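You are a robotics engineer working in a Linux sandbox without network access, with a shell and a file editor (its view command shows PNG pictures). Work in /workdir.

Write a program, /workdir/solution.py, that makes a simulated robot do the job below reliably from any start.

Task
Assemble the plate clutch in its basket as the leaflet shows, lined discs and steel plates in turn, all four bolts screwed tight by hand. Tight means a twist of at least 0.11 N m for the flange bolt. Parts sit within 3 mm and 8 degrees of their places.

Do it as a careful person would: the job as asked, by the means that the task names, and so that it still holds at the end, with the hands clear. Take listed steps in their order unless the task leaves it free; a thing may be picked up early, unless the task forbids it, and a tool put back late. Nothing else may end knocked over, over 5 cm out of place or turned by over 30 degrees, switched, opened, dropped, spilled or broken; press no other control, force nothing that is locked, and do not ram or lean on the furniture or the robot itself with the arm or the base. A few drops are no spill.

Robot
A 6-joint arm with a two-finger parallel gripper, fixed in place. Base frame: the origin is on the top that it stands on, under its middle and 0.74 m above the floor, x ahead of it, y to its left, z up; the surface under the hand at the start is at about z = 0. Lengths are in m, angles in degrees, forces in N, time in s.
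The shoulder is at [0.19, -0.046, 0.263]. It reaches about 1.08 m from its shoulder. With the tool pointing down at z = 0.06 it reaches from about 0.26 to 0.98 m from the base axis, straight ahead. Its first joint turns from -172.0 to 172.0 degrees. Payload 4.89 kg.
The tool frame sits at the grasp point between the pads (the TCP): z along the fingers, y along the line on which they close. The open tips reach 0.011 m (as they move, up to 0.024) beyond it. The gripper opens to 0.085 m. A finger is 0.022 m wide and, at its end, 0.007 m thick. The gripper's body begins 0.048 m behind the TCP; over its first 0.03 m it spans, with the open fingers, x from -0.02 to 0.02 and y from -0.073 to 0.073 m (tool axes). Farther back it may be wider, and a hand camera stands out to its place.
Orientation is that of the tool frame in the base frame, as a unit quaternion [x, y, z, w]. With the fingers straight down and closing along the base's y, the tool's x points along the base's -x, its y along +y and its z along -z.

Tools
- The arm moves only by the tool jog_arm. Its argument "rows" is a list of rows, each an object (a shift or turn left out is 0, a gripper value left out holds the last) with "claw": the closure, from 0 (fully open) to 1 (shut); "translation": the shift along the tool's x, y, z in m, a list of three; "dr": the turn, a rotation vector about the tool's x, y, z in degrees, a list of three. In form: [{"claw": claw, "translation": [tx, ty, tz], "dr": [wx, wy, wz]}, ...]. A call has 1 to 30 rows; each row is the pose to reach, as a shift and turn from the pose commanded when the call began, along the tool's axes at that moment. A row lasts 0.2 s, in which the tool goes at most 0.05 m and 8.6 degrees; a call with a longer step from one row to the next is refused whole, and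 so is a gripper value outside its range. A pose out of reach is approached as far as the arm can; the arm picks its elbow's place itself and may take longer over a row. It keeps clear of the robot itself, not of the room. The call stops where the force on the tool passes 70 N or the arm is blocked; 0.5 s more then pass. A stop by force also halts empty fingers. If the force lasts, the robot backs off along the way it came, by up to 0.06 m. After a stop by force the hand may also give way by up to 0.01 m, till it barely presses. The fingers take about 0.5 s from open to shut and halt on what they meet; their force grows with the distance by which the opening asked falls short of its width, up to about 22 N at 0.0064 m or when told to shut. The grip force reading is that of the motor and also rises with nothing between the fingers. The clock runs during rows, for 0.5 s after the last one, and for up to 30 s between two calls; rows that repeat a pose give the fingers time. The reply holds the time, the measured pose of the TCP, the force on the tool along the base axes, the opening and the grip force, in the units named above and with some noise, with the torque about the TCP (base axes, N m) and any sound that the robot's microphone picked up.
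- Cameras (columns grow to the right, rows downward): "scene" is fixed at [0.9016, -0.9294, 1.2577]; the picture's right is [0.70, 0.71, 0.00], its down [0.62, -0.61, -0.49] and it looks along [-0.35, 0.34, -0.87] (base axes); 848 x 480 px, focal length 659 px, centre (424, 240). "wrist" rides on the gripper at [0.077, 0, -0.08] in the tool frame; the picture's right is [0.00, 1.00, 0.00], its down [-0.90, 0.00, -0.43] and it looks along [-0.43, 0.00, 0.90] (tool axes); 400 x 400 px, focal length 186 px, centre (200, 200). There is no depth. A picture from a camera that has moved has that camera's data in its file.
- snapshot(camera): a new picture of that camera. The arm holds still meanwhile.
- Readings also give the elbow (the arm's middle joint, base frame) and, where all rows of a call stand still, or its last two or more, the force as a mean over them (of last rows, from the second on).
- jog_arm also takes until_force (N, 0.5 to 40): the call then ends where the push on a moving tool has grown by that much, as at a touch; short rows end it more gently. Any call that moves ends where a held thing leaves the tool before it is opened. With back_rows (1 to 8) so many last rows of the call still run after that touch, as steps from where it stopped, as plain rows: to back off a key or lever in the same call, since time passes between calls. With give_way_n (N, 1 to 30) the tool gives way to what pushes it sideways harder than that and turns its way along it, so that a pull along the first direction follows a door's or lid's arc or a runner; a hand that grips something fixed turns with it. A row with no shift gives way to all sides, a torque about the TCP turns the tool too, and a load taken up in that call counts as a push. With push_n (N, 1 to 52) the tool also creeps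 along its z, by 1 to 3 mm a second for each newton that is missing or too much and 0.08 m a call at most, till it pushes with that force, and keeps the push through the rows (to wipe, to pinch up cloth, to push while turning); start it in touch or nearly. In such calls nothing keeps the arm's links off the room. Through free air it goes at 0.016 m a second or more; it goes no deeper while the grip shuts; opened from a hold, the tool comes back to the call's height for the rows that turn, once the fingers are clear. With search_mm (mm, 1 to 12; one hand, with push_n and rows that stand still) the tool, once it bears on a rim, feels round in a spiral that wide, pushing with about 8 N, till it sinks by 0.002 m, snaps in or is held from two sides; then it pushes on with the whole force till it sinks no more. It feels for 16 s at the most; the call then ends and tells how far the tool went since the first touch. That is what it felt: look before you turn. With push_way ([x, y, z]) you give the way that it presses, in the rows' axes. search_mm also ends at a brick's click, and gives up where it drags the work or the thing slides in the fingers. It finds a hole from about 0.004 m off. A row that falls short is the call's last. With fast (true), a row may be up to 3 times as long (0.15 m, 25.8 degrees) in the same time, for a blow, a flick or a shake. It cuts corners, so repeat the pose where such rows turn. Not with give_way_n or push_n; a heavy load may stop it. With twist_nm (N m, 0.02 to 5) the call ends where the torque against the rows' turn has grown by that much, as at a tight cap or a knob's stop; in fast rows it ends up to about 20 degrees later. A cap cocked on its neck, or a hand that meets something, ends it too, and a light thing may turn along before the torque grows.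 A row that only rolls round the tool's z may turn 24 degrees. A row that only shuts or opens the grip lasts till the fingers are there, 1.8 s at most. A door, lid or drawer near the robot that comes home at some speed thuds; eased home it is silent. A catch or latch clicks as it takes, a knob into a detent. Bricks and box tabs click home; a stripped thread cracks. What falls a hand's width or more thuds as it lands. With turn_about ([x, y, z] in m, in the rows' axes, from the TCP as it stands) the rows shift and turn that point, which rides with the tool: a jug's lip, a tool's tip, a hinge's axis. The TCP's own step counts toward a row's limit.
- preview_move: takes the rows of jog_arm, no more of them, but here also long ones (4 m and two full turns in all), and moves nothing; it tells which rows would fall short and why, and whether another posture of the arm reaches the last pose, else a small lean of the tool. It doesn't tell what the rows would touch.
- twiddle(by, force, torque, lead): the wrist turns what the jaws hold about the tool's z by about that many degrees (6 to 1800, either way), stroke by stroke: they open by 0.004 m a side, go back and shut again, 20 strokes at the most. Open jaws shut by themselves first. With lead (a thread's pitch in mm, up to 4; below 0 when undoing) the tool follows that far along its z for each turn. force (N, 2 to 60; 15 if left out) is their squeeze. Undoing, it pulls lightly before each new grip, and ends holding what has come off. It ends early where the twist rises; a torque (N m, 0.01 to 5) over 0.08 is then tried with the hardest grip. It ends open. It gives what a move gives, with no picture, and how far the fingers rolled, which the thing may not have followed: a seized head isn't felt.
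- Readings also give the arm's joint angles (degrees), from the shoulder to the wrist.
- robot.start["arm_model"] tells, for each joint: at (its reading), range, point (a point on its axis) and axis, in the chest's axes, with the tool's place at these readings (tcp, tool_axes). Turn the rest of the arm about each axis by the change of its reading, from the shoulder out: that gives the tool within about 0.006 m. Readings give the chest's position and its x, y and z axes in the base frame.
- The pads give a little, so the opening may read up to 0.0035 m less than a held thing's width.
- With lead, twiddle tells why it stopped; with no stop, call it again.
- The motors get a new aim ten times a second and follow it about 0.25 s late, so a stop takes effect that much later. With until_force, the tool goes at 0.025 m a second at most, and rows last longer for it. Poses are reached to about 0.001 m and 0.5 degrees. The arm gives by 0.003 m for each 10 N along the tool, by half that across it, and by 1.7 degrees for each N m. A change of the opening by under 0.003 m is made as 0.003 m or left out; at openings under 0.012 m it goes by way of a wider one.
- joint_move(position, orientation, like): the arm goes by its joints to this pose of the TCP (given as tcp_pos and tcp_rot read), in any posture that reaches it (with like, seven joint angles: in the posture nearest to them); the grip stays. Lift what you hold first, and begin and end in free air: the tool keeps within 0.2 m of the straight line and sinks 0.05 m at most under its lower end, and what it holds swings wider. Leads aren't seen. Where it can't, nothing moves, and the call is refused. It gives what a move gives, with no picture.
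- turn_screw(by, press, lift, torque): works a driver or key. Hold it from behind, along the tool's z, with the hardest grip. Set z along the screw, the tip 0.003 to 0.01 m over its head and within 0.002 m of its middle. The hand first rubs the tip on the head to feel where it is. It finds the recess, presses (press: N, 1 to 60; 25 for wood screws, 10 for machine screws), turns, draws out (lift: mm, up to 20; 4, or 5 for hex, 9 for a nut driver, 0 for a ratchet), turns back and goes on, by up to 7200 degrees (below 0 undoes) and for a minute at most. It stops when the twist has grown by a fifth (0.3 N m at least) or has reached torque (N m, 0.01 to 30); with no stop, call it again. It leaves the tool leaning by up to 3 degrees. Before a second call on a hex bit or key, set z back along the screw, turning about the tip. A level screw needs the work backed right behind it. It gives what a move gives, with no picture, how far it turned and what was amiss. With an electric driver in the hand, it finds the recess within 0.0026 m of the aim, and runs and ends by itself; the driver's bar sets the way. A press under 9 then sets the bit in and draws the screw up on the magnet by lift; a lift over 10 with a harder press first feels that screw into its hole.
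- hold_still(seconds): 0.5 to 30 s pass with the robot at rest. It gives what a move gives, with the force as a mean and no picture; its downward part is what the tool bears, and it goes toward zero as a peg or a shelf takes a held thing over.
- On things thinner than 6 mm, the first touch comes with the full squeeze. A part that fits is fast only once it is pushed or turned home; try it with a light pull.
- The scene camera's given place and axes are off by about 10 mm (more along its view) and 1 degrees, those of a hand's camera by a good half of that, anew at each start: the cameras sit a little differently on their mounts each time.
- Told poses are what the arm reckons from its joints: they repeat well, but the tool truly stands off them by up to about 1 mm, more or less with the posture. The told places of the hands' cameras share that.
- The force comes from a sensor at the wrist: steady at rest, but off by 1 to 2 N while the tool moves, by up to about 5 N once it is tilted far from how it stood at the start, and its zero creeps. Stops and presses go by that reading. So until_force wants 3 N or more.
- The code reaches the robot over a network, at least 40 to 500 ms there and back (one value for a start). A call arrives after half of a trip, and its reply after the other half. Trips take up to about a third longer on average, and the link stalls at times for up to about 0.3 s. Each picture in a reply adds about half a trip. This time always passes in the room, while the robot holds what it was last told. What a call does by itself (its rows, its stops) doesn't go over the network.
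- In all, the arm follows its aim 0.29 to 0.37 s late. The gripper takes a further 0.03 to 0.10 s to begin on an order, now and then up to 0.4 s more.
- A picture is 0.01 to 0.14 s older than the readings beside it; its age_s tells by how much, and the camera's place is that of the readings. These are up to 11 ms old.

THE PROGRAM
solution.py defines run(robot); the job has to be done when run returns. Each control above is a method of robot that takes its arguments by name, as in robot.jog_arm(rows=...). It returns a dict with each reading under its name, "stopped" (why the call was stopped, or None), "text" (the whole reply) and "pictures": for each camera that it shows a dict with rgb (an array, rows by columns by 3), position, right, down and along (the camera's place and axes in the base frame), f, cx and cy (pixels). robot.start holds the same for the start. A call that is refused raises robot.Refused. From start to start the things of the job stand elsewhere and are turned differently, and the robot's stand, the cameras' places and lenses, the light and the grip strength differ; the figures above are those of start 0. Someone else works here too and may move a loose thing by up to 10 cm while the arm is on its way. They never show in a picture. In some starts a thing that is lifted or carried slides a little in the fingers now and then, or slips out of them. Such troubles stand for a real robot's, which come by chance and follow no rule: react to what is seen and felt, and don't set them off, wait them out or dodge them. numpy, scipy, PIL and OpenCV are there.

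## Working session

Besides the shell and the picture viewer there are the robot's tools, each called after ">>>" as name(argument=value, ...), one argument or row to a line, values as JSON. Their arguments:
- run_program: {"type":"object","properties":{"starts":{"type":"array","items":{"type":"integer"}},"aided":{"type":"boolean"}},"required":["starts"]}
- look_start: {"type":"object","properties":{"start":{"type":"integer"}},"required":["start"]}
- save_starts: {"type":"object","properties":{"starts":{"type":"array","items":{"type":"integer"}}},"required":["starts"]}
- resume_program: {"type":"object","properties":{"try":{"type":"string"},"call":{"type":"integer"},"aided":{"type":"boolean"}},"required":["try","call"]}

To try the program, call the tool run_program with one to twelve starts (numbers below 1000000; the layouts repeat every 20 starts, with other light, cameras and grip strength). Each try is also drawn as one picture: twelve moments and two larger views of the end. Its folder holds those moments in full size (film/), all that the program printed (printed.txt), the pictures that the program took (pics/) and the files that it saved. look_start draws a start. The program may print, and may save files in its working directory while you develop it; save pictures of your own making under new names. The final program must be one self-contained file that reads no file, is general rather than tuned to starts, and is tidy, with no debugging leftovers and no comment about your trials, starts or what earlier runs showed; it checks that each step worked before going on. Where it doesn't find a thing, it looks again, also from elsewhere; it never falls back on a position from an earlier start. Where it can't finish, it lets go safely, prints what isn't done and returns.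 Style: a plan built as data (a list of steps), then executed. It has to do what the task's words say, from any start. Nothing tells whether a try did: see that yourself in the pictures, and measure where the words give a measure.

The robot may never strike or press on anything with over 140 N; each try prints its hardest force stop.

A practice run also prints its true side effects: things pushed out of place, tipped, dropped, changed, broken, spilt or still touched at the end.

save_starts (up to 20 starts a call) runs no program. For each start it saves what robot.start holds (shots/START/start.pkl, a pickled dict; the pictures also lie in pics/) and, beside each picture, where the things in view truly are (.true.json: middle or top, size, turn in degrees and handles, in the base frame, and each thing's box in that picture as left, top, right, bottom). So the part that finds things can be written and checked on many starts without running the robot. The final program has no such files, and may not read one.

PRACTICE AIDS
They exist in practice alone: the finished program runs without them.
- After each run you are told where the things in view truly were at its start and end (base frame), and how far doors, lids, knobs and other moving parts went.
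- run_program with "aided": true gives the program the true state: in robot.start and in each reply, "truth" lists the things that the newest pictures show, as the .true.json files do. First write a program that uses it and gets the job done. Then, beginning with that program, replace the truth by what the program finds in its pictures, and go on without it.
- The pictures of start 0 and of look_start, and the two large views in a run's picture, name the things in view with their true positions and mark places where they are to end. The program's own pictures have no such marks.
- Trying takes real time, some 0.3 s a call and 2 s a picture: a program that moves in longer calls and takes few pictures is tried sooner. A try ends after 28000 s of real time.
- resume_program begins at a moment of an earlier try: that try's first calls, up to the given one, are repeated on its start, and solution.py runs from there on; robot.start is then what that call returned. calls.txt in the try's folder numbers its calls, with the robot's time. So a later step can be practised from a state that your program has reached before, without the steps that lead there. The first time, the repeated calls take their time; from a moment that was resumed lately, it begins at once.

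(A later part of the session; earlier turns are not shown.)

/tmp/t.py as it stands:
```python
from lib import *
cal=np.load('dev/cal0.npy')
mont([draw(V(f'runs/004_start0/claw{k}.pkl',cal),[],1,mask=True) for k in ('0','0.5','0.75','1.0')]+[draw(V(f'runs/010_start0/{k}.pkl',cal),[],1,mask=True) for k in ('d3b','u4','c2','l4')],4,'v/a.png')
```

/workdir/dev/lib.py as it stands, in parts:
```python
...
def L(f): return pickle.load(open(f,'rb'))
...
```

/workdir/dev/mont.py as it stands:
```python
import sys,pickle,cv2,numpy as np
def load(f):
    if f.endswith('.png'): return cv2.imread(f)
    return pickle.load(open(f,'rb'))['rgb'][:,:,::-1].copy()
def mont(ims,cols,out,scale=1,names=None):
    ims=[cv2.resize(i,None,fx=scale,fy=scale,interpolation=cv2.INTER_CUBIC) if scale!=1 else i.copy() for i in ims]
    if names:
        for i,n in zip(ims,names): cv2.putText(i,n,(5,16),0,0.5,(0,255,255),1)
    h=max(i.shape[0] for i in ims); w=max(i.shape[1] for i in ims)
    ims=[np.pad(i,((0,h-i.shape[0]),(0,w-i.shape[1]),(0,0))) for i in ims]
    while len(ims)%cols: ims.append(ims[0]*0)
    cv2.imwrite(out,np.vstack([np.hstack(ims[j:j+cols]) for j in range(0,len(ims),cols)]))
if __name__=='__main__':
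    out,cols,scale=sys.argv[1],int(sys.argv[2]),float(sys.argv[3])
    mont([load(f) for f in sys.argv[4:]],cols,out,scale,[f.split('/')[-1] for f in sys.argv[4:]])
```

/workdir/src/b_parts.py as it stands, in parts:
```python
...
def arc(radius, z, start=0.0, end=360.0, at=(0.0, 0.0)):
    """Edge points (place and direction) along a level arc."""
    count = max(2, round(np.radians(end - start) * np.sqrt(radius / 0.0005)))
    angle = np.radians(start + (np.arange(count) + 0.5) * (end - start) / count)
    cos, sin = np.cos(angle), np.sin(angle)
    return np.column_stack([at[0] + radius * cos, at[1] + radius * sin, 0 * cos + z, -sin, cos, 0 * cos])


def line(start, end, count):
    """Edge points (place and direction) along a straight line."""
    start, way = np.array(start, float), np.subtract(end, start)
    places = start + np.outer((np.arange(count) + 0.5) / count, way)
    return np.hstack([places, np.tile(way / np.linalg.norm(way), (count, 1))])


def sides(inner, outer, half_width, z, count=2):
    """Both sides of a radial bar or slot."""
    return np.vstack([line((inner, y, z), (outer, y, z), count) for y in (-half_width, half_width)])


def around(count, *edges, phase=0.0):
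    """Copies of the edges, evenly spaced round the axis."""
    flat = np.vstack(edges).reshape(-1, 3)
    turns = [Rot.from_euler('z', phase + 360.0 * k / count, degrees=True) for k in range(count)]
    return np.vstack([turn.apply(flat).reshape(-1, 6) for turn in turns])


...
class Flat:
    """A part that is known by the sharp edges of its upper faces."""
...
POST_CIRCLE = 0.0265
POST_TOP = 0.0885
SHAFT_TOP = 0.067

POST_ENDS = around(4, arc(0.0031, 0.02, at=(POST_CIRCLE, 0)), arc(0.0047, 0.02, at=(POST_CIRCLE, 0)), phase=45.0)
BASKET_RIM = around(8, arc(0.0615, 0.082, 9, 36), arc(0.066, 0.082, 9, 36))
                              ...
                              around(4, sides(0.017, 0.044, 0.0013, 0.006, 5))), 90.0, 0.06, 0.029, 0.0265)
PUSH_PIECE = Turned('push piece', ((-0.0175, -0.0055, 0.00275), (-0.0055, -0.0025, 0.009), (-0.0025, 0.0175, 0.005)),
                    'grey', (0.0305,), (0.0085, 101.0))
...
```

```bash
cd /workdir; cat src/c_see.py; cat dev/lib.py dev/t.py
```

```text
# ---------------------------------------------------------------- pictures

def sample(image, pixels):
    """The image's values at these pixels (an array of any shape that ends in column, row)."""
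    grid = np.asarray(pixels, np.float32).reshape(-1, pixels.shape[-2], 2)
    values = cv2.remap(image, grid, None, cv2.INTER_LINEAR, borderMode=cv2.BORDER_CONSTANT)
    return values.reshape(pixels.shape[:-1] + image.shape[2:])


def slopes(image):
    return (cv2.Scharr(image, cv2.CV_32F, 1, 0, scale=1 / 32), cv2.Scharr(image, cv2.CV_32F, 0, 1, scale=1 / 32))


def edge_field(image, faint):
    """Per pixel: cosine and sine of twice the direction across the edge there, fading out on faint edges."""
    du, dv = slopes(image)
    uu, vv, uv = (du * du).sum(-1), (dv * dv).sum(-1), (du * dv).sum(-1)
    return np.dstack([uu - vv, 2 * uv]) / (uu + vv + faint ** 2)[..., None]


class View:
    """A picture and its camera. `mount` corrects the camera's told place and turn, `white` its colour cast."""

    def __init__(self, picture, hand=None, mount=(0.0,) * 6, white=(1.0, 1.0, 1.0)):
        self.picture, self.hand = picture, hand
        self.rgb = np.asarray(picture['rgb'], np.float32) / np.asarray(white, np.float32)
        self.remount(mount)

    def remount(self, mount):
        told = Rot.from_matrix(np.column_stack([self.picture[key] for key in ('right', 'down', 'along')]))
        self.position = np.asarray(self.picture['position']) + told.apply(np.array(mount[:3]))
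        self.axes = (told * Rot.from_rotvec(np.array(mount[3:]))).as_matrix()

    def project(self, points):
        seen = (points - self.position) @ self.axes
        centre = np.array([self.picture['cx'], self.picture['cy']]) - 0.5
        return seen[..., :2] / np.maximum(seen[..., 2:], 0.005) * self.picture['f'] + centre

    def trace(self, edges, pose):
        """The pixels of a part's edge points and the unit normals there."""
        pixels = self.project(placed(edges[:, :3], pose))
        way = self.project(placed(edges[:, :3] + 1e-4 * edges[:, 3:], pose)) - pixels
        return pixels, way[:, ::-1] * [1, -1] / (np.linalg.norm(way, axis=1, keepdims=True) + 1e-12)

    @cached_property
    def clear(self):
        """1 where the picture shows the room, 0 on the gripper and the border."""
        mask = np.pad(np.ones(np.subtract(self.rgb.shape[:2], 6), np.float32), 3)
        if self.hand is not None:
            place, axes, width = self.hand
            for hull in gripper_hulls(width):
                corners = np.rint(self.project(axes.apply(hull) + place)).astype(np.int32)
                cv2.fillConvexPoly(mask, cv2.convexHull(corners), 0.0)
        return cv2.erode(mask, np.ones((3, 3), np.uint8))

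    @cached_property
    def tones(self):
        """Brightness and two colour differences on a logarithmic scale, so that shade matters little."""
        red, green, blue = np.moveaxis(np.log(cv2.GaussianBlur(self.rgb, (0, 0), 0.6) + 20), -1, 0)
        return np.dstack([(red + green + blue) / 3, red - blue, green - (red + blue) / 2])

    @cached_property
    def tone_slopes(self):
        return slopes(self.tones)

    @cached_property
    def edges(self):
        return edge_field(self.tones, 0.02)

    @cached_property
    def colours(self):
        """How surely each pixel is bare metal, blue paint, wood or the table's green."""
        red, green, blue = np.moveaxis(cv2.GaussianBlur(self.rgb, (0, 0), 0.6), -1, 0)
        total = red + green + blue + 30
        warm, leafy = (red - blue) / total, (green - (red + blue) / 2) / total
        tint = np.hypot(np.where(warm > 0, warm, 0.6 * warm), 1.5 * leafy)
        ramps = dict(grey=(0.115 - tint) / 0.09, blue=(-warm - 0.05 - np.maximum(leafy, 0)) / 0.15,
                     wood=np.minimum((warm - 0.05) / 0.05, (0.05 - abs(leafy)) / 0.02), green=(leafy - 0.03) / 0.04)
        return {name: np.clip(ramp, 0, 1).astype(np.float32) for name, ramp in ramps.items()}

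    def agreement(self, part, pose, shifts=np.zeros((1, 3))):
        """For each shift of the pose: how well each edge point is borne out, and whether it is in sight."""
        edges = part.outline(self, pose)
        normals = self.trace(edges, pose)[1]
        pixels = self.project(placed(edges[:, :3], pose) + shifts[:, None])
        if isinstance(part, Turned):
            colour = self.colours[part.colour]
            good = sample(colour, pixels - 1.5 * normals) - sample(colour, pixels + 1.5 * normals)
        else:
            double = np.column_stack([normals[:, 0] ** 2 - normals[:, 1] ** 2, 2 * normals[:, 0] * normals[:, 1]])
            good = (sample(self.edges, pixels) * double).sum(-1)
        return good, sample(self.clear, pixels) > 0.99

    def match(self, part, pose, reach):
        """The edge points in sight, with the nearby strong edge of the picture, its normal and a weight."""
        edges = part.outline(self, pose)
        pixels, normals = self.trace(edges, pose)
        steps = np.arange(-reach, reach + 0.01, 0.125)
        probes = pixels[:, None] + steps[:, None] * normals[:, None]
        if isinstance(part, Turned):
            colour = self.colours[part.colour]
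            strength = 0.1 * (sample(colour, probes - normals[:, None]) - sample(colour, probes + normals[:, None]))
        else:
            du, dv = (sample(slope, probes) for slope in self.tone_slopes)
            strength = np.linalg.norm(du * normals[:, None, :1] + dv * normals[:, None, 1:], axis=-1)
        strength = cv2.GaussianBlur(np.maximum(strength, 0), (17, 1), 3.0)
        peaks = (strength[:, 1:-1] >= strength[:, :-2]) & (strength[:, 1:-1] > strength[:, 2:])
        best = 1 + np.argmax(peaks * strength[:, 1:-1] * np.exp(-(steps[1:-1] / reach) ** 2), axis=1)
        rows = np.arange(len(edges))
        keep = peaks.any(axis=1) & (sample(self.clear, probes).min(axis=1) > 0.99)
        weights = strength[rows, best] / np.hypot(strength[rows, best], 0.04)
        return edges[keep, :3], probes[rows, best][keep], normals[keep], weights[keep]


def score(part, pose, views, shifts=np.zeros((1, 3))):
    """How well the views bear the part out (about 0 not at all, 1 fully), for each shift of the pose."""
    results = [view.agreement(part, pose, shifts) for view in views]
    total = sum((good * seen).sum(axis=1) for good, seen in results)
    count = sum(seen.sum(axis=1) for _, seen in results)
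    return total / np.maximum(count, 0.5 * max(seen.shape[1] for _, seen in results) + 1)


def misfit(marks, views, pose):
    """Weighted distances in pixels between a part's edge points and the edges that they were matched with."""
    return np.concatenate([((view.project(placed(points, pose)) - pixels) * normals).sum(axis=1) * weights
                           for view, (points, pixels, normals, weights) in zip(views, marks)])


def fit(part, pose, views, free, reaches=(3.0, 2.0, 1.5)):
    """Refines the entries `free` of the pose until the part's edges lie on those in the views."""
    pose, free = np.array(pose, float), list(free)
    units = np.array([0.001, 0.001, 0.001, 1.0, 1.0, 1.0])[free]
    for reach in reaches:
        marks = [view.match(part, pose, reach) for view in views]

        def moved(change):
            result = pose.copy()
            result[free] += change * units
            return result

        pose = moved(least_squares(lambda change: np.append(misfit(marks, views, moved(change)), 0.1 * change),
                                   np.zeros(len(free)), loss='cauchy', f_scale=reach / 4, ftol=1e-4, max_nfev=12).x)
    return pose


def scan(part, pose, views, span, step, yaws=(0.0,), heights=(0.0,)):
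    """The best pose on a grid round the given one, and its score."""
    ticks = np.arange(-span, span + step / 2, step)
    shifts = box(ticks, ticks, heights)
    best = (-np.inf, pose)
    for yaw in yaws:
        turned = pose + [0, 0, 0, yaw, 0, 0]
        scores = score(part, turned, views, shifts)
        if scores.max() > best[0]:
            best = (scores.max(), turned + [*shifts[scores.argmax()], 0, 0, 0])
    return best[1], float(best[0])


def calibrate(views, basket):
    """The hand camera's mount and the basket's pose, from views of the empty basket from several sides."""
    marks = []
    for view in views:
        pose = scan(BASKET, basket, [view], 0.021, 0.0015, heights=np.arange(-0.015, 0.016, 0.003))[0]
        pose = scan(BASKET, pose, [view], 0.002, 0.0005, np.arange(-6, 6.1, 1.0), (-0.0015, 0, 0.0015))[0]
        marks.append(view.match(BASKET, fit(BASKET, pose, [view], (X, Y, Z, YAW)), 1.5))

    def apply(change):
        for view in views:
            view.remount(0.001 * change[3:] * [1, 1, 1, 5, 5, 5])
        return basket + [0.001 * change[0], 0.001 * change[1], 0, change[2], 0, 0]

    change = np.zeros(9)
    for spread in (2.0, 0.5, 0.3):
        change = least_squares(lambda c: np.append(misfit(marks, views, apply(c)), 0.05 * c), change,
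                               loss='cauchy', f_scale=spread, ftol=1e-5).x
        pose = apply(change)
        marks = [view.match(BASKET, pose, 1.5) for view in views]
    return 0.001 * change[3:] * [1, 1, 1, 5, 5, 5], pose


import sys,glob,pickle,json,os
sys.path.insert(0,'/workdir/dev')
from mont import mont
for _f in sorted(glob.glob('/workdir/src/[a-y]_*.py')): exec(compile(open(_f).read(),_f,'exec'))
def L(f): return pickle.load(open(f,'rb'))
def V(f,mount=(0,)*6,white=(1,1,1)):
    c=L(f) if isinstance(f,str) else f
    hand=(np.array(c['tcp_pos']),Rot.from_quat(c['tcp_rot']),c['width']) if c.get('tcp_pos') is not None and c['rgb'].shape[1]==400 else None
    return View(c,hand,mount,white)
def draw(v,items,scale=3,crop=None,mask=False):
    im=cv2.resize(np.asarray(v.picture['rgb'])[:,:,::-1].copy(),None,fx=scale,fy=scale,interpolation=cv2.INTER_CUBIC)
    if mask:
        m=cv2.resize(v.clear,None,fx=scale,fy=scale); cs,_=cv2.findContours((m>0.5).astype(np.uint8),cv2.RETR_LIST,1); cv2.drawContours(im,cs,-1,(0,255,255),1)
    allp=[]
    for part,pose in items:
        px,n=v.trace(part.outline(v,np.array(pose,float)),np.array(pose,float)); allp.append(px)
        for p in px:
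            if abs(p).max()<2000: cv2.circle(im,tuple(np.rint(((p+0.5)*scale-0.5)*16).astype(int)),14,(0,0,255),-1,cv2.LINE_AA,4)
    if crop:
        c=(np.vstack(allp).min(0)+np.vstack(allp).max(0))/2*scale; im=cv2.getRectSubPix(im,(crop,crop),(float(round(c[0]))-.5,float(round(c[1]))-.5))
    return im
def truth(s): return json.load(open(f'/workdir/shots/{s%20}/pics/000_scene.true.json'))['things']
np.set_printoptions(suppress=True,linewidth=200,precision=4)
from lib import *
import time
fs=['runs/003_start0/basket0.pkl','runs/003_start0/basket1.pkl']+[f'runs/004_start0/bask_{k}.pkl' for k in 'tuv']+['runs/005_start0/b0.pkl','runs/005_start0/b1.pkl']
vs=[V(f) for f in fs]; t=time.time()
m,b=calibrate(vs,np.array([0.350,-0.36,0,2,0,0])); print(m,b,time.time()-t,np.load('dev/cal0.npy'))
np.save('dev/m0.npy',m)
def dims(part,pose,vs,feats):
    for name,mk,x0 in feats:
        x=np.array(x0,float)
        for it,reach in enumerate((2,1.5,1.5)):
            P=Flat('x',(mk(*x),),0,0,0,0); e0=np.vstack(P.edges)
            marks=[v.match(P,pose,reach) for v in vs]
            idx=[[np.argmin(np.linalg.norm(e0[:,:3]-p,axis=1)) for p in mm[0]] for mm in marks]
            def res(d):
                e=e0[:,:3].copy(); e[:,2]+=d[1]; e[:,:2]+=d[0]*np.column_stack([e0[:,4],-e0[:,3]])
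                return misfit([(e[i].reshape(-1,3),)+mm[1:] for i,mm in zip(idx,marks)],vs,pose)
            s=least_squares(res,[0,0],x_scale=0.001,diff_step=None,loss='cauchy',f_scale=0.3); x=x+s.x
        print(f'  {name:12s}',np.round(np.array(x0)*1000,2),'->',np.round(x*1000,2),'rms',round(float(np.median(abs(s.fun))),2),'score',score(Flat('x',(mk(*x),),0,0,0,0),pose,vs).round(2))
C=lambda r,z:arc(r,z)
dims(BASKET,b,vs,[('rim in',lambda r,z:around(8,arc(r,z,9,36)),(0.0615,0.082)),('rim out',lambda r,z:around(8,arc(r,z,9,36)),(0.066,0.082)),('rivet',lambda r,z:around(8,arc(r,z,at=(0.04,0))),(0.003,0.045)),('hole',C,(0.0032,0.067)),('core',C,(0.008,0.067)),('collar',C,(0.015,0.046))])
ims=[draw(vs[i],[(BASKET,b)],2,530) for i in (0,2,6)]
for part,p0,fs,feats in (
 (CENTRE,(0.5175,-0.4355),['003_start0/hub0','003_start0/hub1','004_start0/hub_t','004_start0/hub_u','004_start0/hub_v','005_start0/h0','004_start0/hub_s'],[('fl',C,(0.06,-0.017)),('in',C,(0.039,0.0065)),('out',C,(0.0415,0.0065)),('boss',C,(0.0135,-0.002)),('pin',lambda r,z:around(4,arc(r,z,at=(0.0265,0)),phase=45),(0.0031,0.02)),('pout',lambda r,z:around(4,arc(r,z,at=(0.0265,0)),phase=45),(0.0047,0.02))]),
 (COVER,(0.5075,-0.01),['003_start0/cover0','003_start0/cover1','004_start0/cover_s'],[('fl',C,(0.06,-0.0025)),('up',C,(0.05,0.0045)),('boss',C,(0.011,0.0145)),('hole',C,(0.0055,0.0145)),('cup',lambda r,z:around(4,arc(r,z,at=(0.0265,0)),phase=45),(0.0088,0.0045))]),
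 (DISC,(0.5075,-0.5763),['003_start0/disc0','003_start0/disc1','005_start0/d0'],[('in',C,(0.0465,0.0015)),('out',lambda r,z:around(8,arc(r,z,8,37)),(0.06,0.0015)),('tab',lambda r,z:around(8,arc(r,z,-4,4)),(0.0665,0.001))]),
 (PLATE,(0.5075,-0.154),['003_start0/plate0','003_start0/plate1','005_start0/p0'],[('out',C,(0.06,0.001)),('root',lambda r,z:around(20,arc(r,z,-3,3)),(0.0455,0.001)),('tip',lambda r,z:around(20,arc(r,z,6,12)),(0.0425,0.001))]),
 (WASHER,(0.5475,-0.3305),['003_start0/washer0','003_start0/washer1','005_start0/w0'],[('out',C,(0.019,0.001)),('in',C,(0.011,0.001))])):
    vs=[V('runs/'+f+'.pkl',m) for f in fs]; p=fit(part,[*p0,part.rest,0,0,0],vs,(X,Y,Z,YAW)); print(part.name,p,score(part,p,vs))
    p[2]=part.rest; p=fit(part,p,vs,(X,Y,YAW))
    dims(part,p,vs,feats); ims.append(draw(vs[1],[(part,p)],2,530))
mont(ims,4,'v/a.png',0.75)
```

```bash
cd /workdir; cat dev/base1.py; cat dev/exp.py; cat shots/0/pics/000_scene.true.json | head -c 3000
```

```text
import numpy as np, pickle, time, os
from scipy.spatial.transform import Rotation as Rot
LOG = open('log.txt', 'w', buffering=1)
def log(*a): print(*a, file=LOG)
def down(yaw=0.0, tilt=0.0):
    return Rot.from_euler('z', yaw, degrees=True) * Rot.from_quat([0, 1, 0, 0]) * Rot.from_euler('y', tilt, degrees=True)
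def tip(w): return 0.011 + np.sqrt(0.0576**2 - (w / 2 - 0.0054)**2) - 0.0441
def claw(w): return float(np.clip(1 - w / 0.085, 0, 1))
class Arm:
    def __init__(s, robot):
        s.r = robot; s.last = robot.start; s.n = 0
        s.p = s.mp; s.R = s.mR
    @property
    def mp(s): return np.array(s.last['tcp_pos'], float)
    @property
    def mR(s): return Rot.from_quat(s.last['tcp_rot'])
    def call(s, name, tag='', **kw):
        s.n += 1
        r = s.last = getattr(s.r, name)(**kw)
        if name == 'jog_arm' and not r['stopped'] and 'push_n' not in kw and 'give_way_n' not in kw:
            q = kw['rows'][-1]
            s.p = s.p + s.R.apply(q.get('translation', [0,0,0])); s.R = s.R * Rot.from_rotvec(q.get('dr', [0,0,0]), degrees=True)
            s.p = s.p + 0.25 * (s.mp - s.p); s.R = s.R * Rot.from_rotvec(0.25 * (s.R.inv() * s.mR).as_rotvec())
        else: s.p = s.mp; s.R = s.mR
        if tag: s.show(tag)
        return r
    def show(s, tag):
        r = s.last
        std = ('time','tcp_pos','tcp_rot','ft_force','wrist_torque','width','grasp_force','joint angles','elbow','joints allow','chest')
        extra = [l for l in r['text'].split('\n') if not l.startswith(std)]
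        log(s.n, tag, 'p', (s.mp*1000).round(1), 'F', r['ft_force'], 'w', round(r['width']*1000,1), 'g', r['grasp_force'], *[e[:110] for e in extra])
    def go(s, p=None, R=None, w=None, step=0.045, astep=8.0, hold=0, tag='', **kw):
        p = s.p if p is None else np.array(p, float); R = s.R if R is None else R
        while True:
            d = s.R.inv().apply(p - s.p); o = (s.R.inv() * R).as_rotvec(degrees=True)
            n = max(1, int(np.ceil(max(np.linalg.norm(d) / step, np.linalg.norm(o) / astep))))
            m = min(n, 30 - hold)
            rows = [dict(translation=list(d * k / n), dr=list(o * k / n)) for k in range(1, m + 1)]
            if m == n: rows += [dict(rows[-1]) for _ in range(hold)]
            if w is not None:
                for q in rows: q['claw'] = claw(w)
            r = s.call('jog_arm', tag, rows=rows, **kw)
            if r['stopped'] or m == n: return r
    def rel(s, d, step=0.045, hold=0, tag='', **kw):
        d = s.R.inv().apply(d); n = max(1, int(np.ceil(np.linalg.norm(d) / step)))
        rows = [dict(translation=list(d * k / n)) for k in range(1, n + 1)]
        rows += [dict(rows[-1]) for _ in range(hold)]
        return s.call('jog_arm', tag, rows=rows, **kw)
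    def grip(s, w, tag='grip'):
        return s.call('jog_arm', tag, rows=[dict(claw=claw(w))] * 3)
    def push(s, n, rows=5, tag='push', **kw):
        return s.call('jog_arm', tag, rows=[dict(translation=[0,0,0])] * rows, push_n=n, **kw)
    def snap(s, name, cam='wrist'):
        s.n += 1
        r = s.r.snapshot(camera=cam)
        pic = dict(r['pictures'][cam]); pic['tcp_pos'] = s.last['tcp_pos']; pic['tcp_rot'] = s.last['tcp_rot']; pic['width'] = s.last['width']; pic['truth'] = r.get('truth')
        pickle.dump(pic, open(name + '.pkl', 'wb'))
        return pic
B = np.array([0.3477, -0.3651])
def run(robot):
    a = Arm(robot)
    T = B + 0.0265 * np.array([0.7071, 0.7071])
    def roll(deg, z=None, pre=[], post=[], step=23.9, **kw):
        t = [0, 0, 0] if z is None else list(a.R.inv().apply(np.array([*T, z]) - a.p))
        n = int(np.ceil(abs(deg) / step)); rows = [dict(q, translation=t) for q in pre] + [dict(translation=t, dr=[0, 0, deg * k / n]) for k in range(1, n + 1)]
        rows += [dict(rows[-1], **q) for q in post]
        r = a.call('jog_arm', 'roll', rows=rows, **kw); log('   ', r['time'], r['wrist_torque'][2], r['joint angles'][-1]); return r
    a.grip(0.0); z = a.mp[2]
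    for k in range(10):
        r = roll(165 - a.last['joint angles'][-1], push_n=2, twist_nm=0.1)
        if r['stopped']: break
        z = max(z - 0.00115, 0.093 + tip(0.014))
        roll(-165 - a.last['joint angles'][-1], z, pre=[dict(claw=claw(0.021)), dict(claw=claw(0.021))], post=[dict(claw=1.0)])
        a.snap(f'k{k}')
    a.snap('h0')
    roll(-100 - a.last['joint angles'][-1], z, pre=[dict(claw=claw(0.021)), dict(claw=claw(0.021))], post=[dict(claw=1.0)])
    for k in range(16): roll(5, post=[{}])
    a.snap('h1')
    r = a.call('twiddle', 'twiddle', by=120, lead=1.0, torque=0.2); log(r['time'])
    a.snap('h2'); a.grip(0.0)
    for k in range(12): roll(5, post=[{}])
    a.grip(0.023); a.go([*T[:2], 0.14]); a.snap('h3')
{"time_s": 0.0, "things": [{"name": "centre washer", "centre": [0.547, -0.33, 0.021], "size": [0.038, 0.038, 0.002], "yaw": 90.0, "tilt": 0, "foot_top_z": [0.02, 0.022], "box": [503, 237, 521, 253]}, {"name": "splined centre", "centre": [0.517, -0.435, 0.032], "size": [0.12, 0.12, 0.04], "yaw": 90.0, "tilt": 0, "foot_top_z": [0.012, 0.052], "box": [439, 243, 496, 294]}, {"name": "lined disc", "centre": [0.337, -0.576, 0.026], "size": [0.133, 0.133, 0.003], "yaw": 90.0, "tilt": 0, "foot_top_z": [0.024, 0.027], "box": [329, 226, 392, 282]}, {"name": "toothed steel plate", "centre": [0.337, -0.154, 0.025], "size": [0.12, 0.12, 0.002], "yaw": 90.0, "tilt": 0, "foot_top_z": [0.024, 0.026], "box": [470, 121, 522, 162]}, {"name": "lined disc", "centre": [0.337, -0.72, 0.026], "size": [0.133, 0.133, 0.003], "yaw": 90.0, "tilt": 0, "foot_top_z": [0.024, 0.027], "box": [275, 267, 340, 327]}, {"name": "toothed steel plate", "centre": [0.337, -0.01, 0.025], "size": [0.12, 0.12, 0.002], "yaw": 90.0, "tilt": 0, "foot_top_z": [0.024, 0.026], "box": [512, 88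, 562, 127]}, {"name": "lined disc", "centre": [0.507, -0.576, 0.026], "size": [0.133, 0.133, 0.003], "yaw": 90.0, "tilt": 0, "foot_top_z": [0.024, 0.027], "box": [383, 276, 449, 337]}, {"name": "toothed steel plate", "centre": [0.507, -0.154, 0.025], "size": [0.12, 0.12, 0.002], "yaw": 90.0, "tilt": 0, "foot_top_z": [0.024, 0.026], "box": [525, 162, 579, 207]}, {"name": "lined disc", "centre": [0.507, -0.72, 0.026], "size": [0.133, 0.133, 0.003], "yaw": 90.0, "tilt": 0, "foot_top_z": [0.024, 0.027], "box": [329, 321, 397, 387]}, {"name": "push piece", "centre": [0.591, -0.274, 0.03], "size": [0.018, 0.018, 0.035], "yaw": -41.0, "tilt": 0, "foot_top_z": [0.012, 0.047], "box": [541, 234, 550, 244]}, {"name": "spring cover", "centre": [0.507, -0.01, 0.027], "size": [0.12, 0.12, 0.029], "yaw": 90.0, "tilt": 0, "foot_top_z": [0.012, 0.041], "box": [566, 127, 619, 170]}, {"name": "blue spring", "centre": [0.424, -0.475, 0.027], "size": [0.016, 0.016, 0.03], "yaw": 90.0, "tilt": 0, "foot_top_z": [0.012, 0.042], "box": [419, 243, 427, 255]}, {"name": "blue spring", "centre": [0.376, -0.475, 0.027], "size": [0.016, 0.016, 0.03], "yaw": 90.0, "tilt": 0, "foot_top_z": [0.012, 0.042], "box": [404, 229, 411, 241]}, {"name": "blue spring", "centre": [0.328, -0.475, 0.027], "size": [0.016, 0.016, 0.03], "yaw": 90.0, "tilt": 0, "foot_top_z": [0.012, 0.042], "box": [388, 215, 396, 228]}, {"name": "blue spring", "centre": [0.262, -0.474, 0.027], "size": [0.016, 0.016, 0.03], "yaw": -6.0, "tilt": 0, "foot_top_z": [0.012, 0.042], "box": [368, 196, 377, 209]}, {"name": "flange bolt", "centre": [0.466, -0.286, 0.022], "size": [0.018, 0.018, 0.026], "yaw": -96.0, "tilt": 100, "foot_top_z": [0.01, 0.033], "box": [492, 205, 503, 215]}]}
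```

```bash
cd /workdir; cat > dev/t2.py <<'E'
from lib import *
ims=[]
for s in range(20):
    c=L(f'shots/{s}/start.pkl'); p=c['pictures']['scene']
    ims.append(np.asarray(p['rgb'])[:,200:720,::-1].copy())
    print(s,np.round(p['position'],3),round(p['f']),np.round(c['tcp_pos'],2))
mont(ims,5,'v/a.png',0.62)
E
cat dev/mont.py; python3 dev/t2.py; ls shots shots/0 shots/0/pics; ls runs/008_start14
```

```text
import sys,pickle,cv2,numpy as np
def load(f):
    if f.endswith('.png'): return cv2.imread(f)
    return pickle.load(open(f,'rb'))['rgb'][:,:,::-1].copy()
def mont(ims,cols,out,scale=1,names=None):
    ims=[cv2.resize(i,None,fx=scale,fy=scale,interpolation=cv2.INTER_CUBIC) if scale!=1 else i.copy() for i in ims]
    if names:
        for i,n in zip(ims,names): cv2.putText(i,n,(5,16),0,0.5,(0,255,255),1)
    h=max(i.shape[0] for i in ims); w=max(i.shape[1] for i in ims)
    ims=[np.pad(i,((0,h-i.shape[0]),(0,w-i.shape[1]),(0,0))) for i in ims]
    while len(ims)%cols: ims.append(ims[0]*0)
    cv2.imwrite(out,np.vstack([np.hstack(ims[j:j+cols]) for j in range(0,len(ims),cols)]))
if __name__=='__main__':
    out,cols,scale=sys.argv[1],int(sys.argv[2]),float(sys.argv[3])
    mont([load(f) for f in sys.argv[4:]],cols,out,scale,[f.split('/')[-1] for f in sys.argv[4:]])
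0 [ 0.902 -0.929  1.258] 659 [ 0.   -0.57  0.36]
1 [ 0.796 -0.154  1.415] 659 [ 0.26 -0.54  0.27]
2 [ 0.706 -0.288  1.062] 444 [ 0.05 -0.64  0.34]
3 [ 0.8   -0.519  1.05 ] 556 [ 0.13 -0.46  0.31]
4 [ 0.805 -0.214  1.443] 659 [ 0.28 -0.48  0.29]
5 [ 0.762 -0.465  1.07 ] 520 [ 0.11 -0.52  0.28]
6 [ 0.756 -0.513  1.108] 555 [ 0.46 -0.08  0.32]
7 [ 0.729 -0.649  1.079] 507 [ 0.31 -0.48  0.32]
8 [ 0.675 -0.327  1.126] 505 [ 0.45 -0.03  0.3 ]
9 [0.715 0.128 0.92 ] 463 [ 0.35 -0.47  0.34]
10 [ 0.59  -0.39   1.132] 480 [ 0.13 -0.57  0.34]
11 [ 0.706 -0.438  1.132] 608 [ 0.41 -0.44  0.28]
12 [ 0.684 -0.323  1.104] 568 [ 0.19 -0.45  0.32]
13 [ 0.85  -0.488  1.064] 595 [ 0.58 -0.09  0.35]
14 [ 0.576 -0.54   1.125] 556 [ 0.45 -0.17  0.31]
15 [ 0.649 -0.361  1.108] 469 [ 0.12 -0.56  0.34]
16 [ 1.149 -1.131  1.014] 659 [ 0.37 -0.44  0.36]
17 [ 0.659 -0.586  1.089] 555 [ 0.23 -0.4   0.34]
18 [ 0.694 -0.461  1.128] 555 [ 0.26 -0.52  0.31]
19 [ 0.524 -0.728  1.102] 442 [-0.13 -0.76  0.28]
shots:
0
1
10
1016
11
12
13
14
15
16
17
18
19
2
20
2010
23
26
3
30
36
4
5
56
6
7
8
9

shots/0:
pics
start.pkl

shots/0/pics:
000_scene.json
000_scene.png
000_scene.true.json
000_wrist.json
000_wrist.png
000_wrist.true.json
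bolt.pkl
c0.pkl
c1.pkl
c2.pkl
c3.pkl
c4.pkl
calls.txt
centre.pkl
cover.pkl
disc.pkl
film
film.png
log.txt
o0.pkl
o1.pkl
pics
piece.pkl
plate.pkl
printed.txt
scene.pkl
solution.py
spring.pkl
washer.pkl
```

View /workdir/v/a.png

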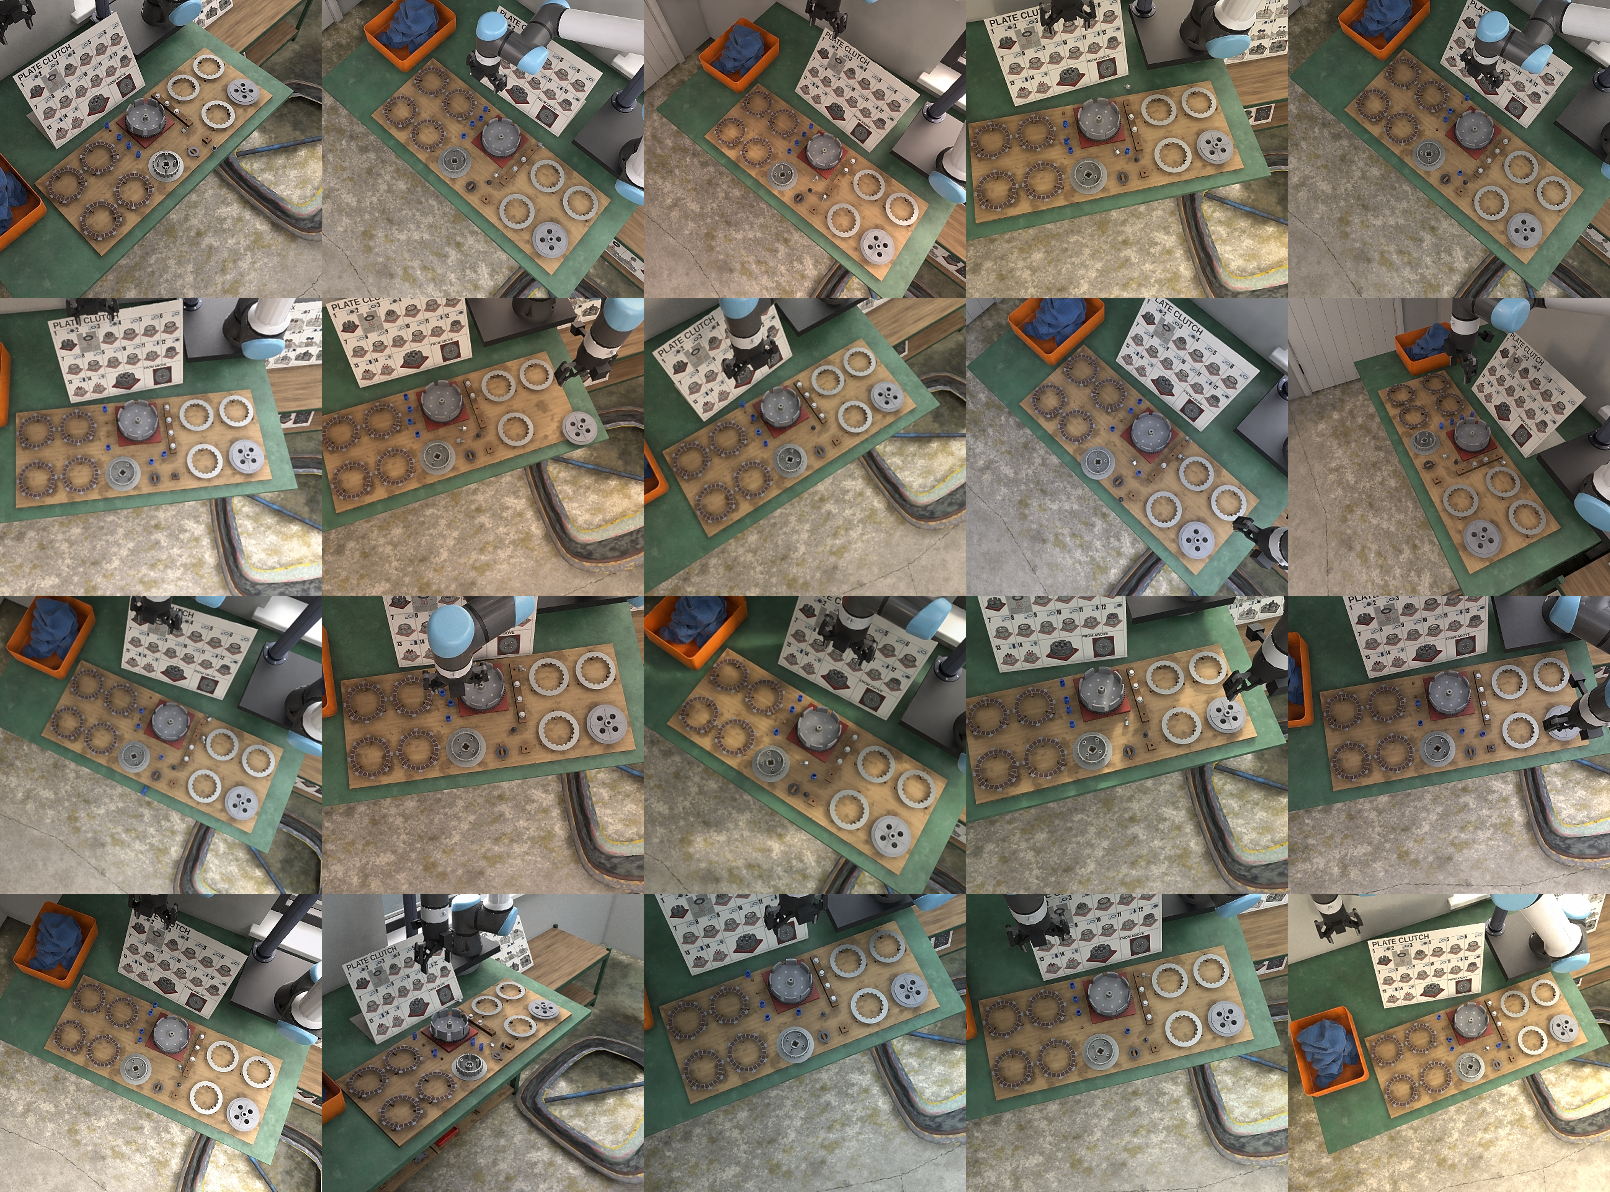

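```bash
cd /workdir; python3 - <<'E'
s=open('src/b_parts.py').read()
a=s.index('POST_ENDS ='); b=s.index('PUSH_PIECE =')
s=s[:a]+'''POST_ENDS = around(4, arc(0.0027, 0.02, at=(POST_CIRCLE, 0)), arc(0.00465, 0.02, at=(POST_CIRCLE, 0)), phase=45.0)
BASKET_RIM = around(8, arc(0.063, 0.08, 9, 36), arc(0.0664, 0.08, 9, 36))
BASKET = Flat('basket', (BASKET_RIM, around(8, arc(0.0035, 0.0455, at=(0.04, 0))), arc(0.003, SHAFT_TOP),
                         arc(0.008, SHAFT_TOP)), 45.0, 0.073, 0.082, 0.0)
WASHER = Flat('washer', (arc(0.019, 0.0003), arc(0.011, 0.0003)), 0.0, 0.019, 0.002, 0.021)
CENTRE = Flat('splined centre', (arc(0.0598, -0.0164), arc(0.039, 0.0057), arc(0.042, 0.0057), arc(0.0136, -0.0025),
                                 POST_ENDS), 90.0, 0.06, 0.04, 0.032)
DISC = Flat('lined disc', (arc(0.0464, 0.0003), around(8, arc(0.06, 0.0003, 8, 37), sides(0.061, 0.066, 0.006, 0.0003),
                                                       line((0.066, -0.005, 0.0003), (0.066, 0.005, 0.0003), 3))),
            45.0, 0.0665, 0.003, 0.0255)
PLATE = Flat('steel plate', (arc(0.0597, 0.0003), around(20, arc(0.0455, 0.0003, -3, 3), arc(0.0425, 0.0003, 6, 12),
                                                         sides(0.043, 0.045, 0.0033, 0.0003, 1))),
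             18.0, 0.06, 0.002, 0.025)
COVER = Flat('spring cover', (arc(0.0598, -0.001), arc(0.0496, 0.0045), arc(0.0105, 0.014), arc(0.005, 0.0143),
                              around(4, arc(0.0085, 0.0046, at=(POST_CIRCLE, 0)), phase=45.0),
                              around(4, sides(0.017, 0.044, 0.0013, 0.006, 5))), 90.0, 0.06, 0.029, 0.0265)
'''+s[b:]
s=s.replace('SHAFT_TOP = 0.067','SHAFT_TOP = 0.0677')
open('src/b_parts.py','w').write(s)
E
python3 dev/t.py
cat > dev/t2.py <<'E'
from lib import *
for s in range(20):
    T=json.load(open(f'/workdir/shots/{s}/pics/000_scene.true.json'))['things']
    w=[t for t in T if t['name']=='lined disc']; o=np.array(w[0]['centre'][:2])+[0.010,0.211]
    f=lambda t:'(%d,%d,%d%s)'%(*np.round((np.array(t['centre'][:2])-o)*1000),t['centre'][2]*1000,',t%d'%t['tilt'] if t['tilt']>3 else '')
    print(s,o.round(3),*[n[0]+n[-3:]+' '+''.join(f(t) for t in T if t['name']==n) for n in ('centre washer','splined centre','spring cover','push piece','blue spring','flange bolt')])
E
python3 dev/t2.py
```

```text
[-0.0015  0.0076  0.0066  0.0034  0.0079 -0.0153] [ 0.3476 -0.3652  0.      0.2145  0.      0.    ] 5.0443878173828125 [-0.0013  0.0076  0.0061  0.0043  0.0057 -0.0117]
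  rim in       [61.5 82. ] -> [61.36 83.61] rms 0.29 score [0.64]
  rim out      [66. 82.] -> [66.61 79.6 ] rms 0.13 score [0.87]
  rivet        [ 3. 45.] -> [ 3.56 45.16] rms 0.12 score [0.87]
  hole         [ 3.2 67. ] -> [ 2.97 66.45] rms 0.25 score [0.93]
  core         [ 8. 67.] -> [ 7.96 67.18] rms 0.12 score [0.75]
  collar       [15. 46.] -> [15.45 46.1 ] rms 0.12 score [0.41]
splined centre [ 0.5177 -0.4353  0.0317  0.3015  0.      0.    ] [0.8379]
  fl           [ 60. -17.] -> [ 59.7  -16.51] rms 0.24 score [0.9]
  in           [39.   6.5] -> [39.08  5.21] rms 0.24 score [0.92]
  out          [41.5  6.5] -> [42.16  5.34] rms 0.23 score [0.63]
  boss         [13.5 -2. ] -> [13.69 -2.62] rms 0.23 score [0.9]
  pin          [ 3.1 20. ] -> [ 2.64 19.52] rms 0.27 score [0.84]
  pout         [ 4.7 20. ] -> [ 4.75 19.42] rms 0.25 score [0.82]
spring cover [ 0.5078 -0.0099  0.0263  0.1877  0.      0.    ] [0.8336]
  fl           [60.  -2.5] -> [59.59 -0.81] rms 0.12 score [0.97]
  up           [50.   4.5] -> [49.64  4.2 ] rms 0.1 score [0.7]
  boss         [11.  14.5] -> [10.53 13.34] rms 0.15 score [0.79]
  hole         [ 5.5 14.5] -> [ 5.   13.91] rms 0.13 score [0.96]
  cup          [8.8 4.5] -> [8.54 4.23] rms 0.25 score [0.92]
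lined disc [ 0.5076 -0.5763  0.0264  0.3164  0.      0.    ] [0.9005]
  in           [46.5  1.5] -> [46.54  0.54] rms 0.23 score [0.96]
  out          [60.   1.5] -> [60.39  0.55] rms 0.37 score [0.83]
  tab          [66.5  1. ] -> [66.16  1.13] rms 0.14 score [0.97]
steel plate [ 0.5077 -0.1542  0.0249  0.2714  0.      0.    ] [0.9613]
  out          [60.  1.] -> [59.61  0.5 ] rms 0.12 score [0.98]
  root         [45.5  1. ] -> [45.54  0.08] rms 0.12 score [0.98]
  tip          [42.5  1. ] -> [42.53 -0.08] rms 0.13 score [0.98]
washer [ 0.5476 -0.3299  0.02    5.696   0.      0.    ] [0.9255]
  out          [19.  1.] -> [18.92 -0.41] rms 0.14 score [0.93]
  in           [11.  1.] -> [10.9  -0.12] rms 0.23 score [0.91]
0 [ 0.347 -0.365] cher (200,35,21) stre (170,-70,32) sver (160,355,27) pece (244,91,30) bing (77,-110,27)(29,-110,27)(-19,-110,27)(-85,-109,27) folt (119,79,22,t100)
1 [ 0.297 -0.415] cher (200,35,21) stre (170,-70,32) sver (160,355,27) pece (148,74,30) bing (77,-110,27)(19,-119,27)(-19,-110,27)(-59,-122,27) folt (102,72,22,t106)
2 [ 0.297 -0.415] cher (200,35,21) stre (170,-70,32) sver (160,355,27) pece (151,50,30) bing (77,-110,27)(29,-110,27)(-19,-110,27)(-67,-110,27) folt (142,108,22,t100)
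3 [ 0.297 -0.415] cher (200,35,21) stre (170,-70,32) sver (160,355,27) pece (153,92,30) bing (77,-110,27)(117,69,27)(-19,-110,27)(44,-118,27) folt (106,34,22,t100)
4 [ 0.347 -0.415] cher (200,35,21) stre (170,-70,32) sver (160,355,27) pece (164,96,30) bing (151,60,27)(29,-110,27)(-7,-118,27)(-89,-105,27) folt (97,110,26)
5 [ 0.347 -0.415] cher (200,35,21) stre (170,-70,32) sver (160,355,27) pece (200,105,32) bing (77,-110,27)(121,76,27)(143,30,27)(-67,-110,27) folt (97,110,26)
6 [ 0.297 -0.415] cher (200,35,21) stre (170,-70,32) sver (224,420,27) pece (143,83,30) bing (77,-110,27)(25,-123,27)(-19,-110,27)(-67,-110,27) folt (142,20,22,t100)
7 [ 0.347 -0.415] cher (200,35,21) stre (170,-70,32) sver (160,355,27) pece (117,61,30) bing (77,-110,27)(29,-110,27)(-29,-97,27)(-94,-104,27) folt (97,110,26)
8 [ 0.347 -0.415] cher (200,35,21) stre (200,-63,32) sver (160,355,27) pece (238,84,30) bing (77,-110,27)(129,65,27)(-19,-110,27)(-67,-110,27) folt (111,23,22,t100)
9 [ 0.297 -0.415] cher (200,35,21) stre (170,-70,32) sver (160,355,27) pece (104,71,30) bing (77,-110,27)(29,-110,27)(-19,-110,27)(-67,-110,27) folt (122,24,22,t100)
10 [ 0.297 -0.415] cher (200,35,21) stre (170,-70,32) sver (160,355,27) pece (146,83,30) bing (130,24,27)(269,18,8,t90)(0,-120,27)(58,-103,27) folt (97,110,26)
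11 [ 0.347 -0.365] cher (200,35,21) stre (170,-70,32) sver (160,355,27) pece (139,80,30) bing (77,-110,27)(31,-96,27)(-4,-118,27)(-67,-110,27) folt (97,110,26)
12 [ 0.297 -0.415] cher (200,35,21) stre (170,-70,32) sver (160,355,27) pece (194,77,30) bing (133,66,27)(76,-111,27)(-19,-110,27)(-67,-110,27) folt (113,17,22,t100)
13 [ 0.347 -0.365] cher (200,35,21) stre (170,-70,32) sver (160,355,27) pece (164,96,30) bing (77,-110,27)(29,-110,27)(-6,-110,27)(-67,-110,27) folt (105,53,22,t100)
14 [ 0.247 -0.415] cher (200,35,21) stre (170,-70,32) sver (160,355,27) pece (200,105,32) bing (77,-110,27)(150,85,27)(8,-107,27)(128,21,27) folt (97,110,26)
15 [ 0.347 -0.365] cher (200,35,21) stre (170,-70,32) sver (160,355,27) pece (159,102,30) bing (62,-102,27)(29,-110,27)(-91,-106,27)(-53,-109,27) folt (100,81,22,t100)
16 [ 0.347 -0.365] cher (200,35,21) stre (170,-70,32) sver (160,355,27) pece (188,79,30) bing (48,-116,27)(138,22,27)(100,19,27)(-67,-110,27) folt (148,59,22,t106)
17 [ 0.247 -0.415] cher (200,35,21) stre (190,-60,32) sver (160,355,27) pece (133,60,30) bing (77,-110,27)(29,-110,27)(-86,-117,27)(97,-11,27) folt (97,110,26)
18 [ 0.347 -0.365] cher (200,35,21) stre (170,-70,32) sver (160,355,27) pece (169,82,30) bing (126,31,27)(29,-110,27)(-19,-110,27)(-67,-110,27) folt (97,110,26)
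19 [ 0.247 -0.415] cher (200,35,21) stre (170,-70,32) sver (160,355,27) pece (151,108,30) bing (77,-110,27)(130,72,27)(40,-104,27)(-67,-110,27) folt (126,19,22,t100)
```

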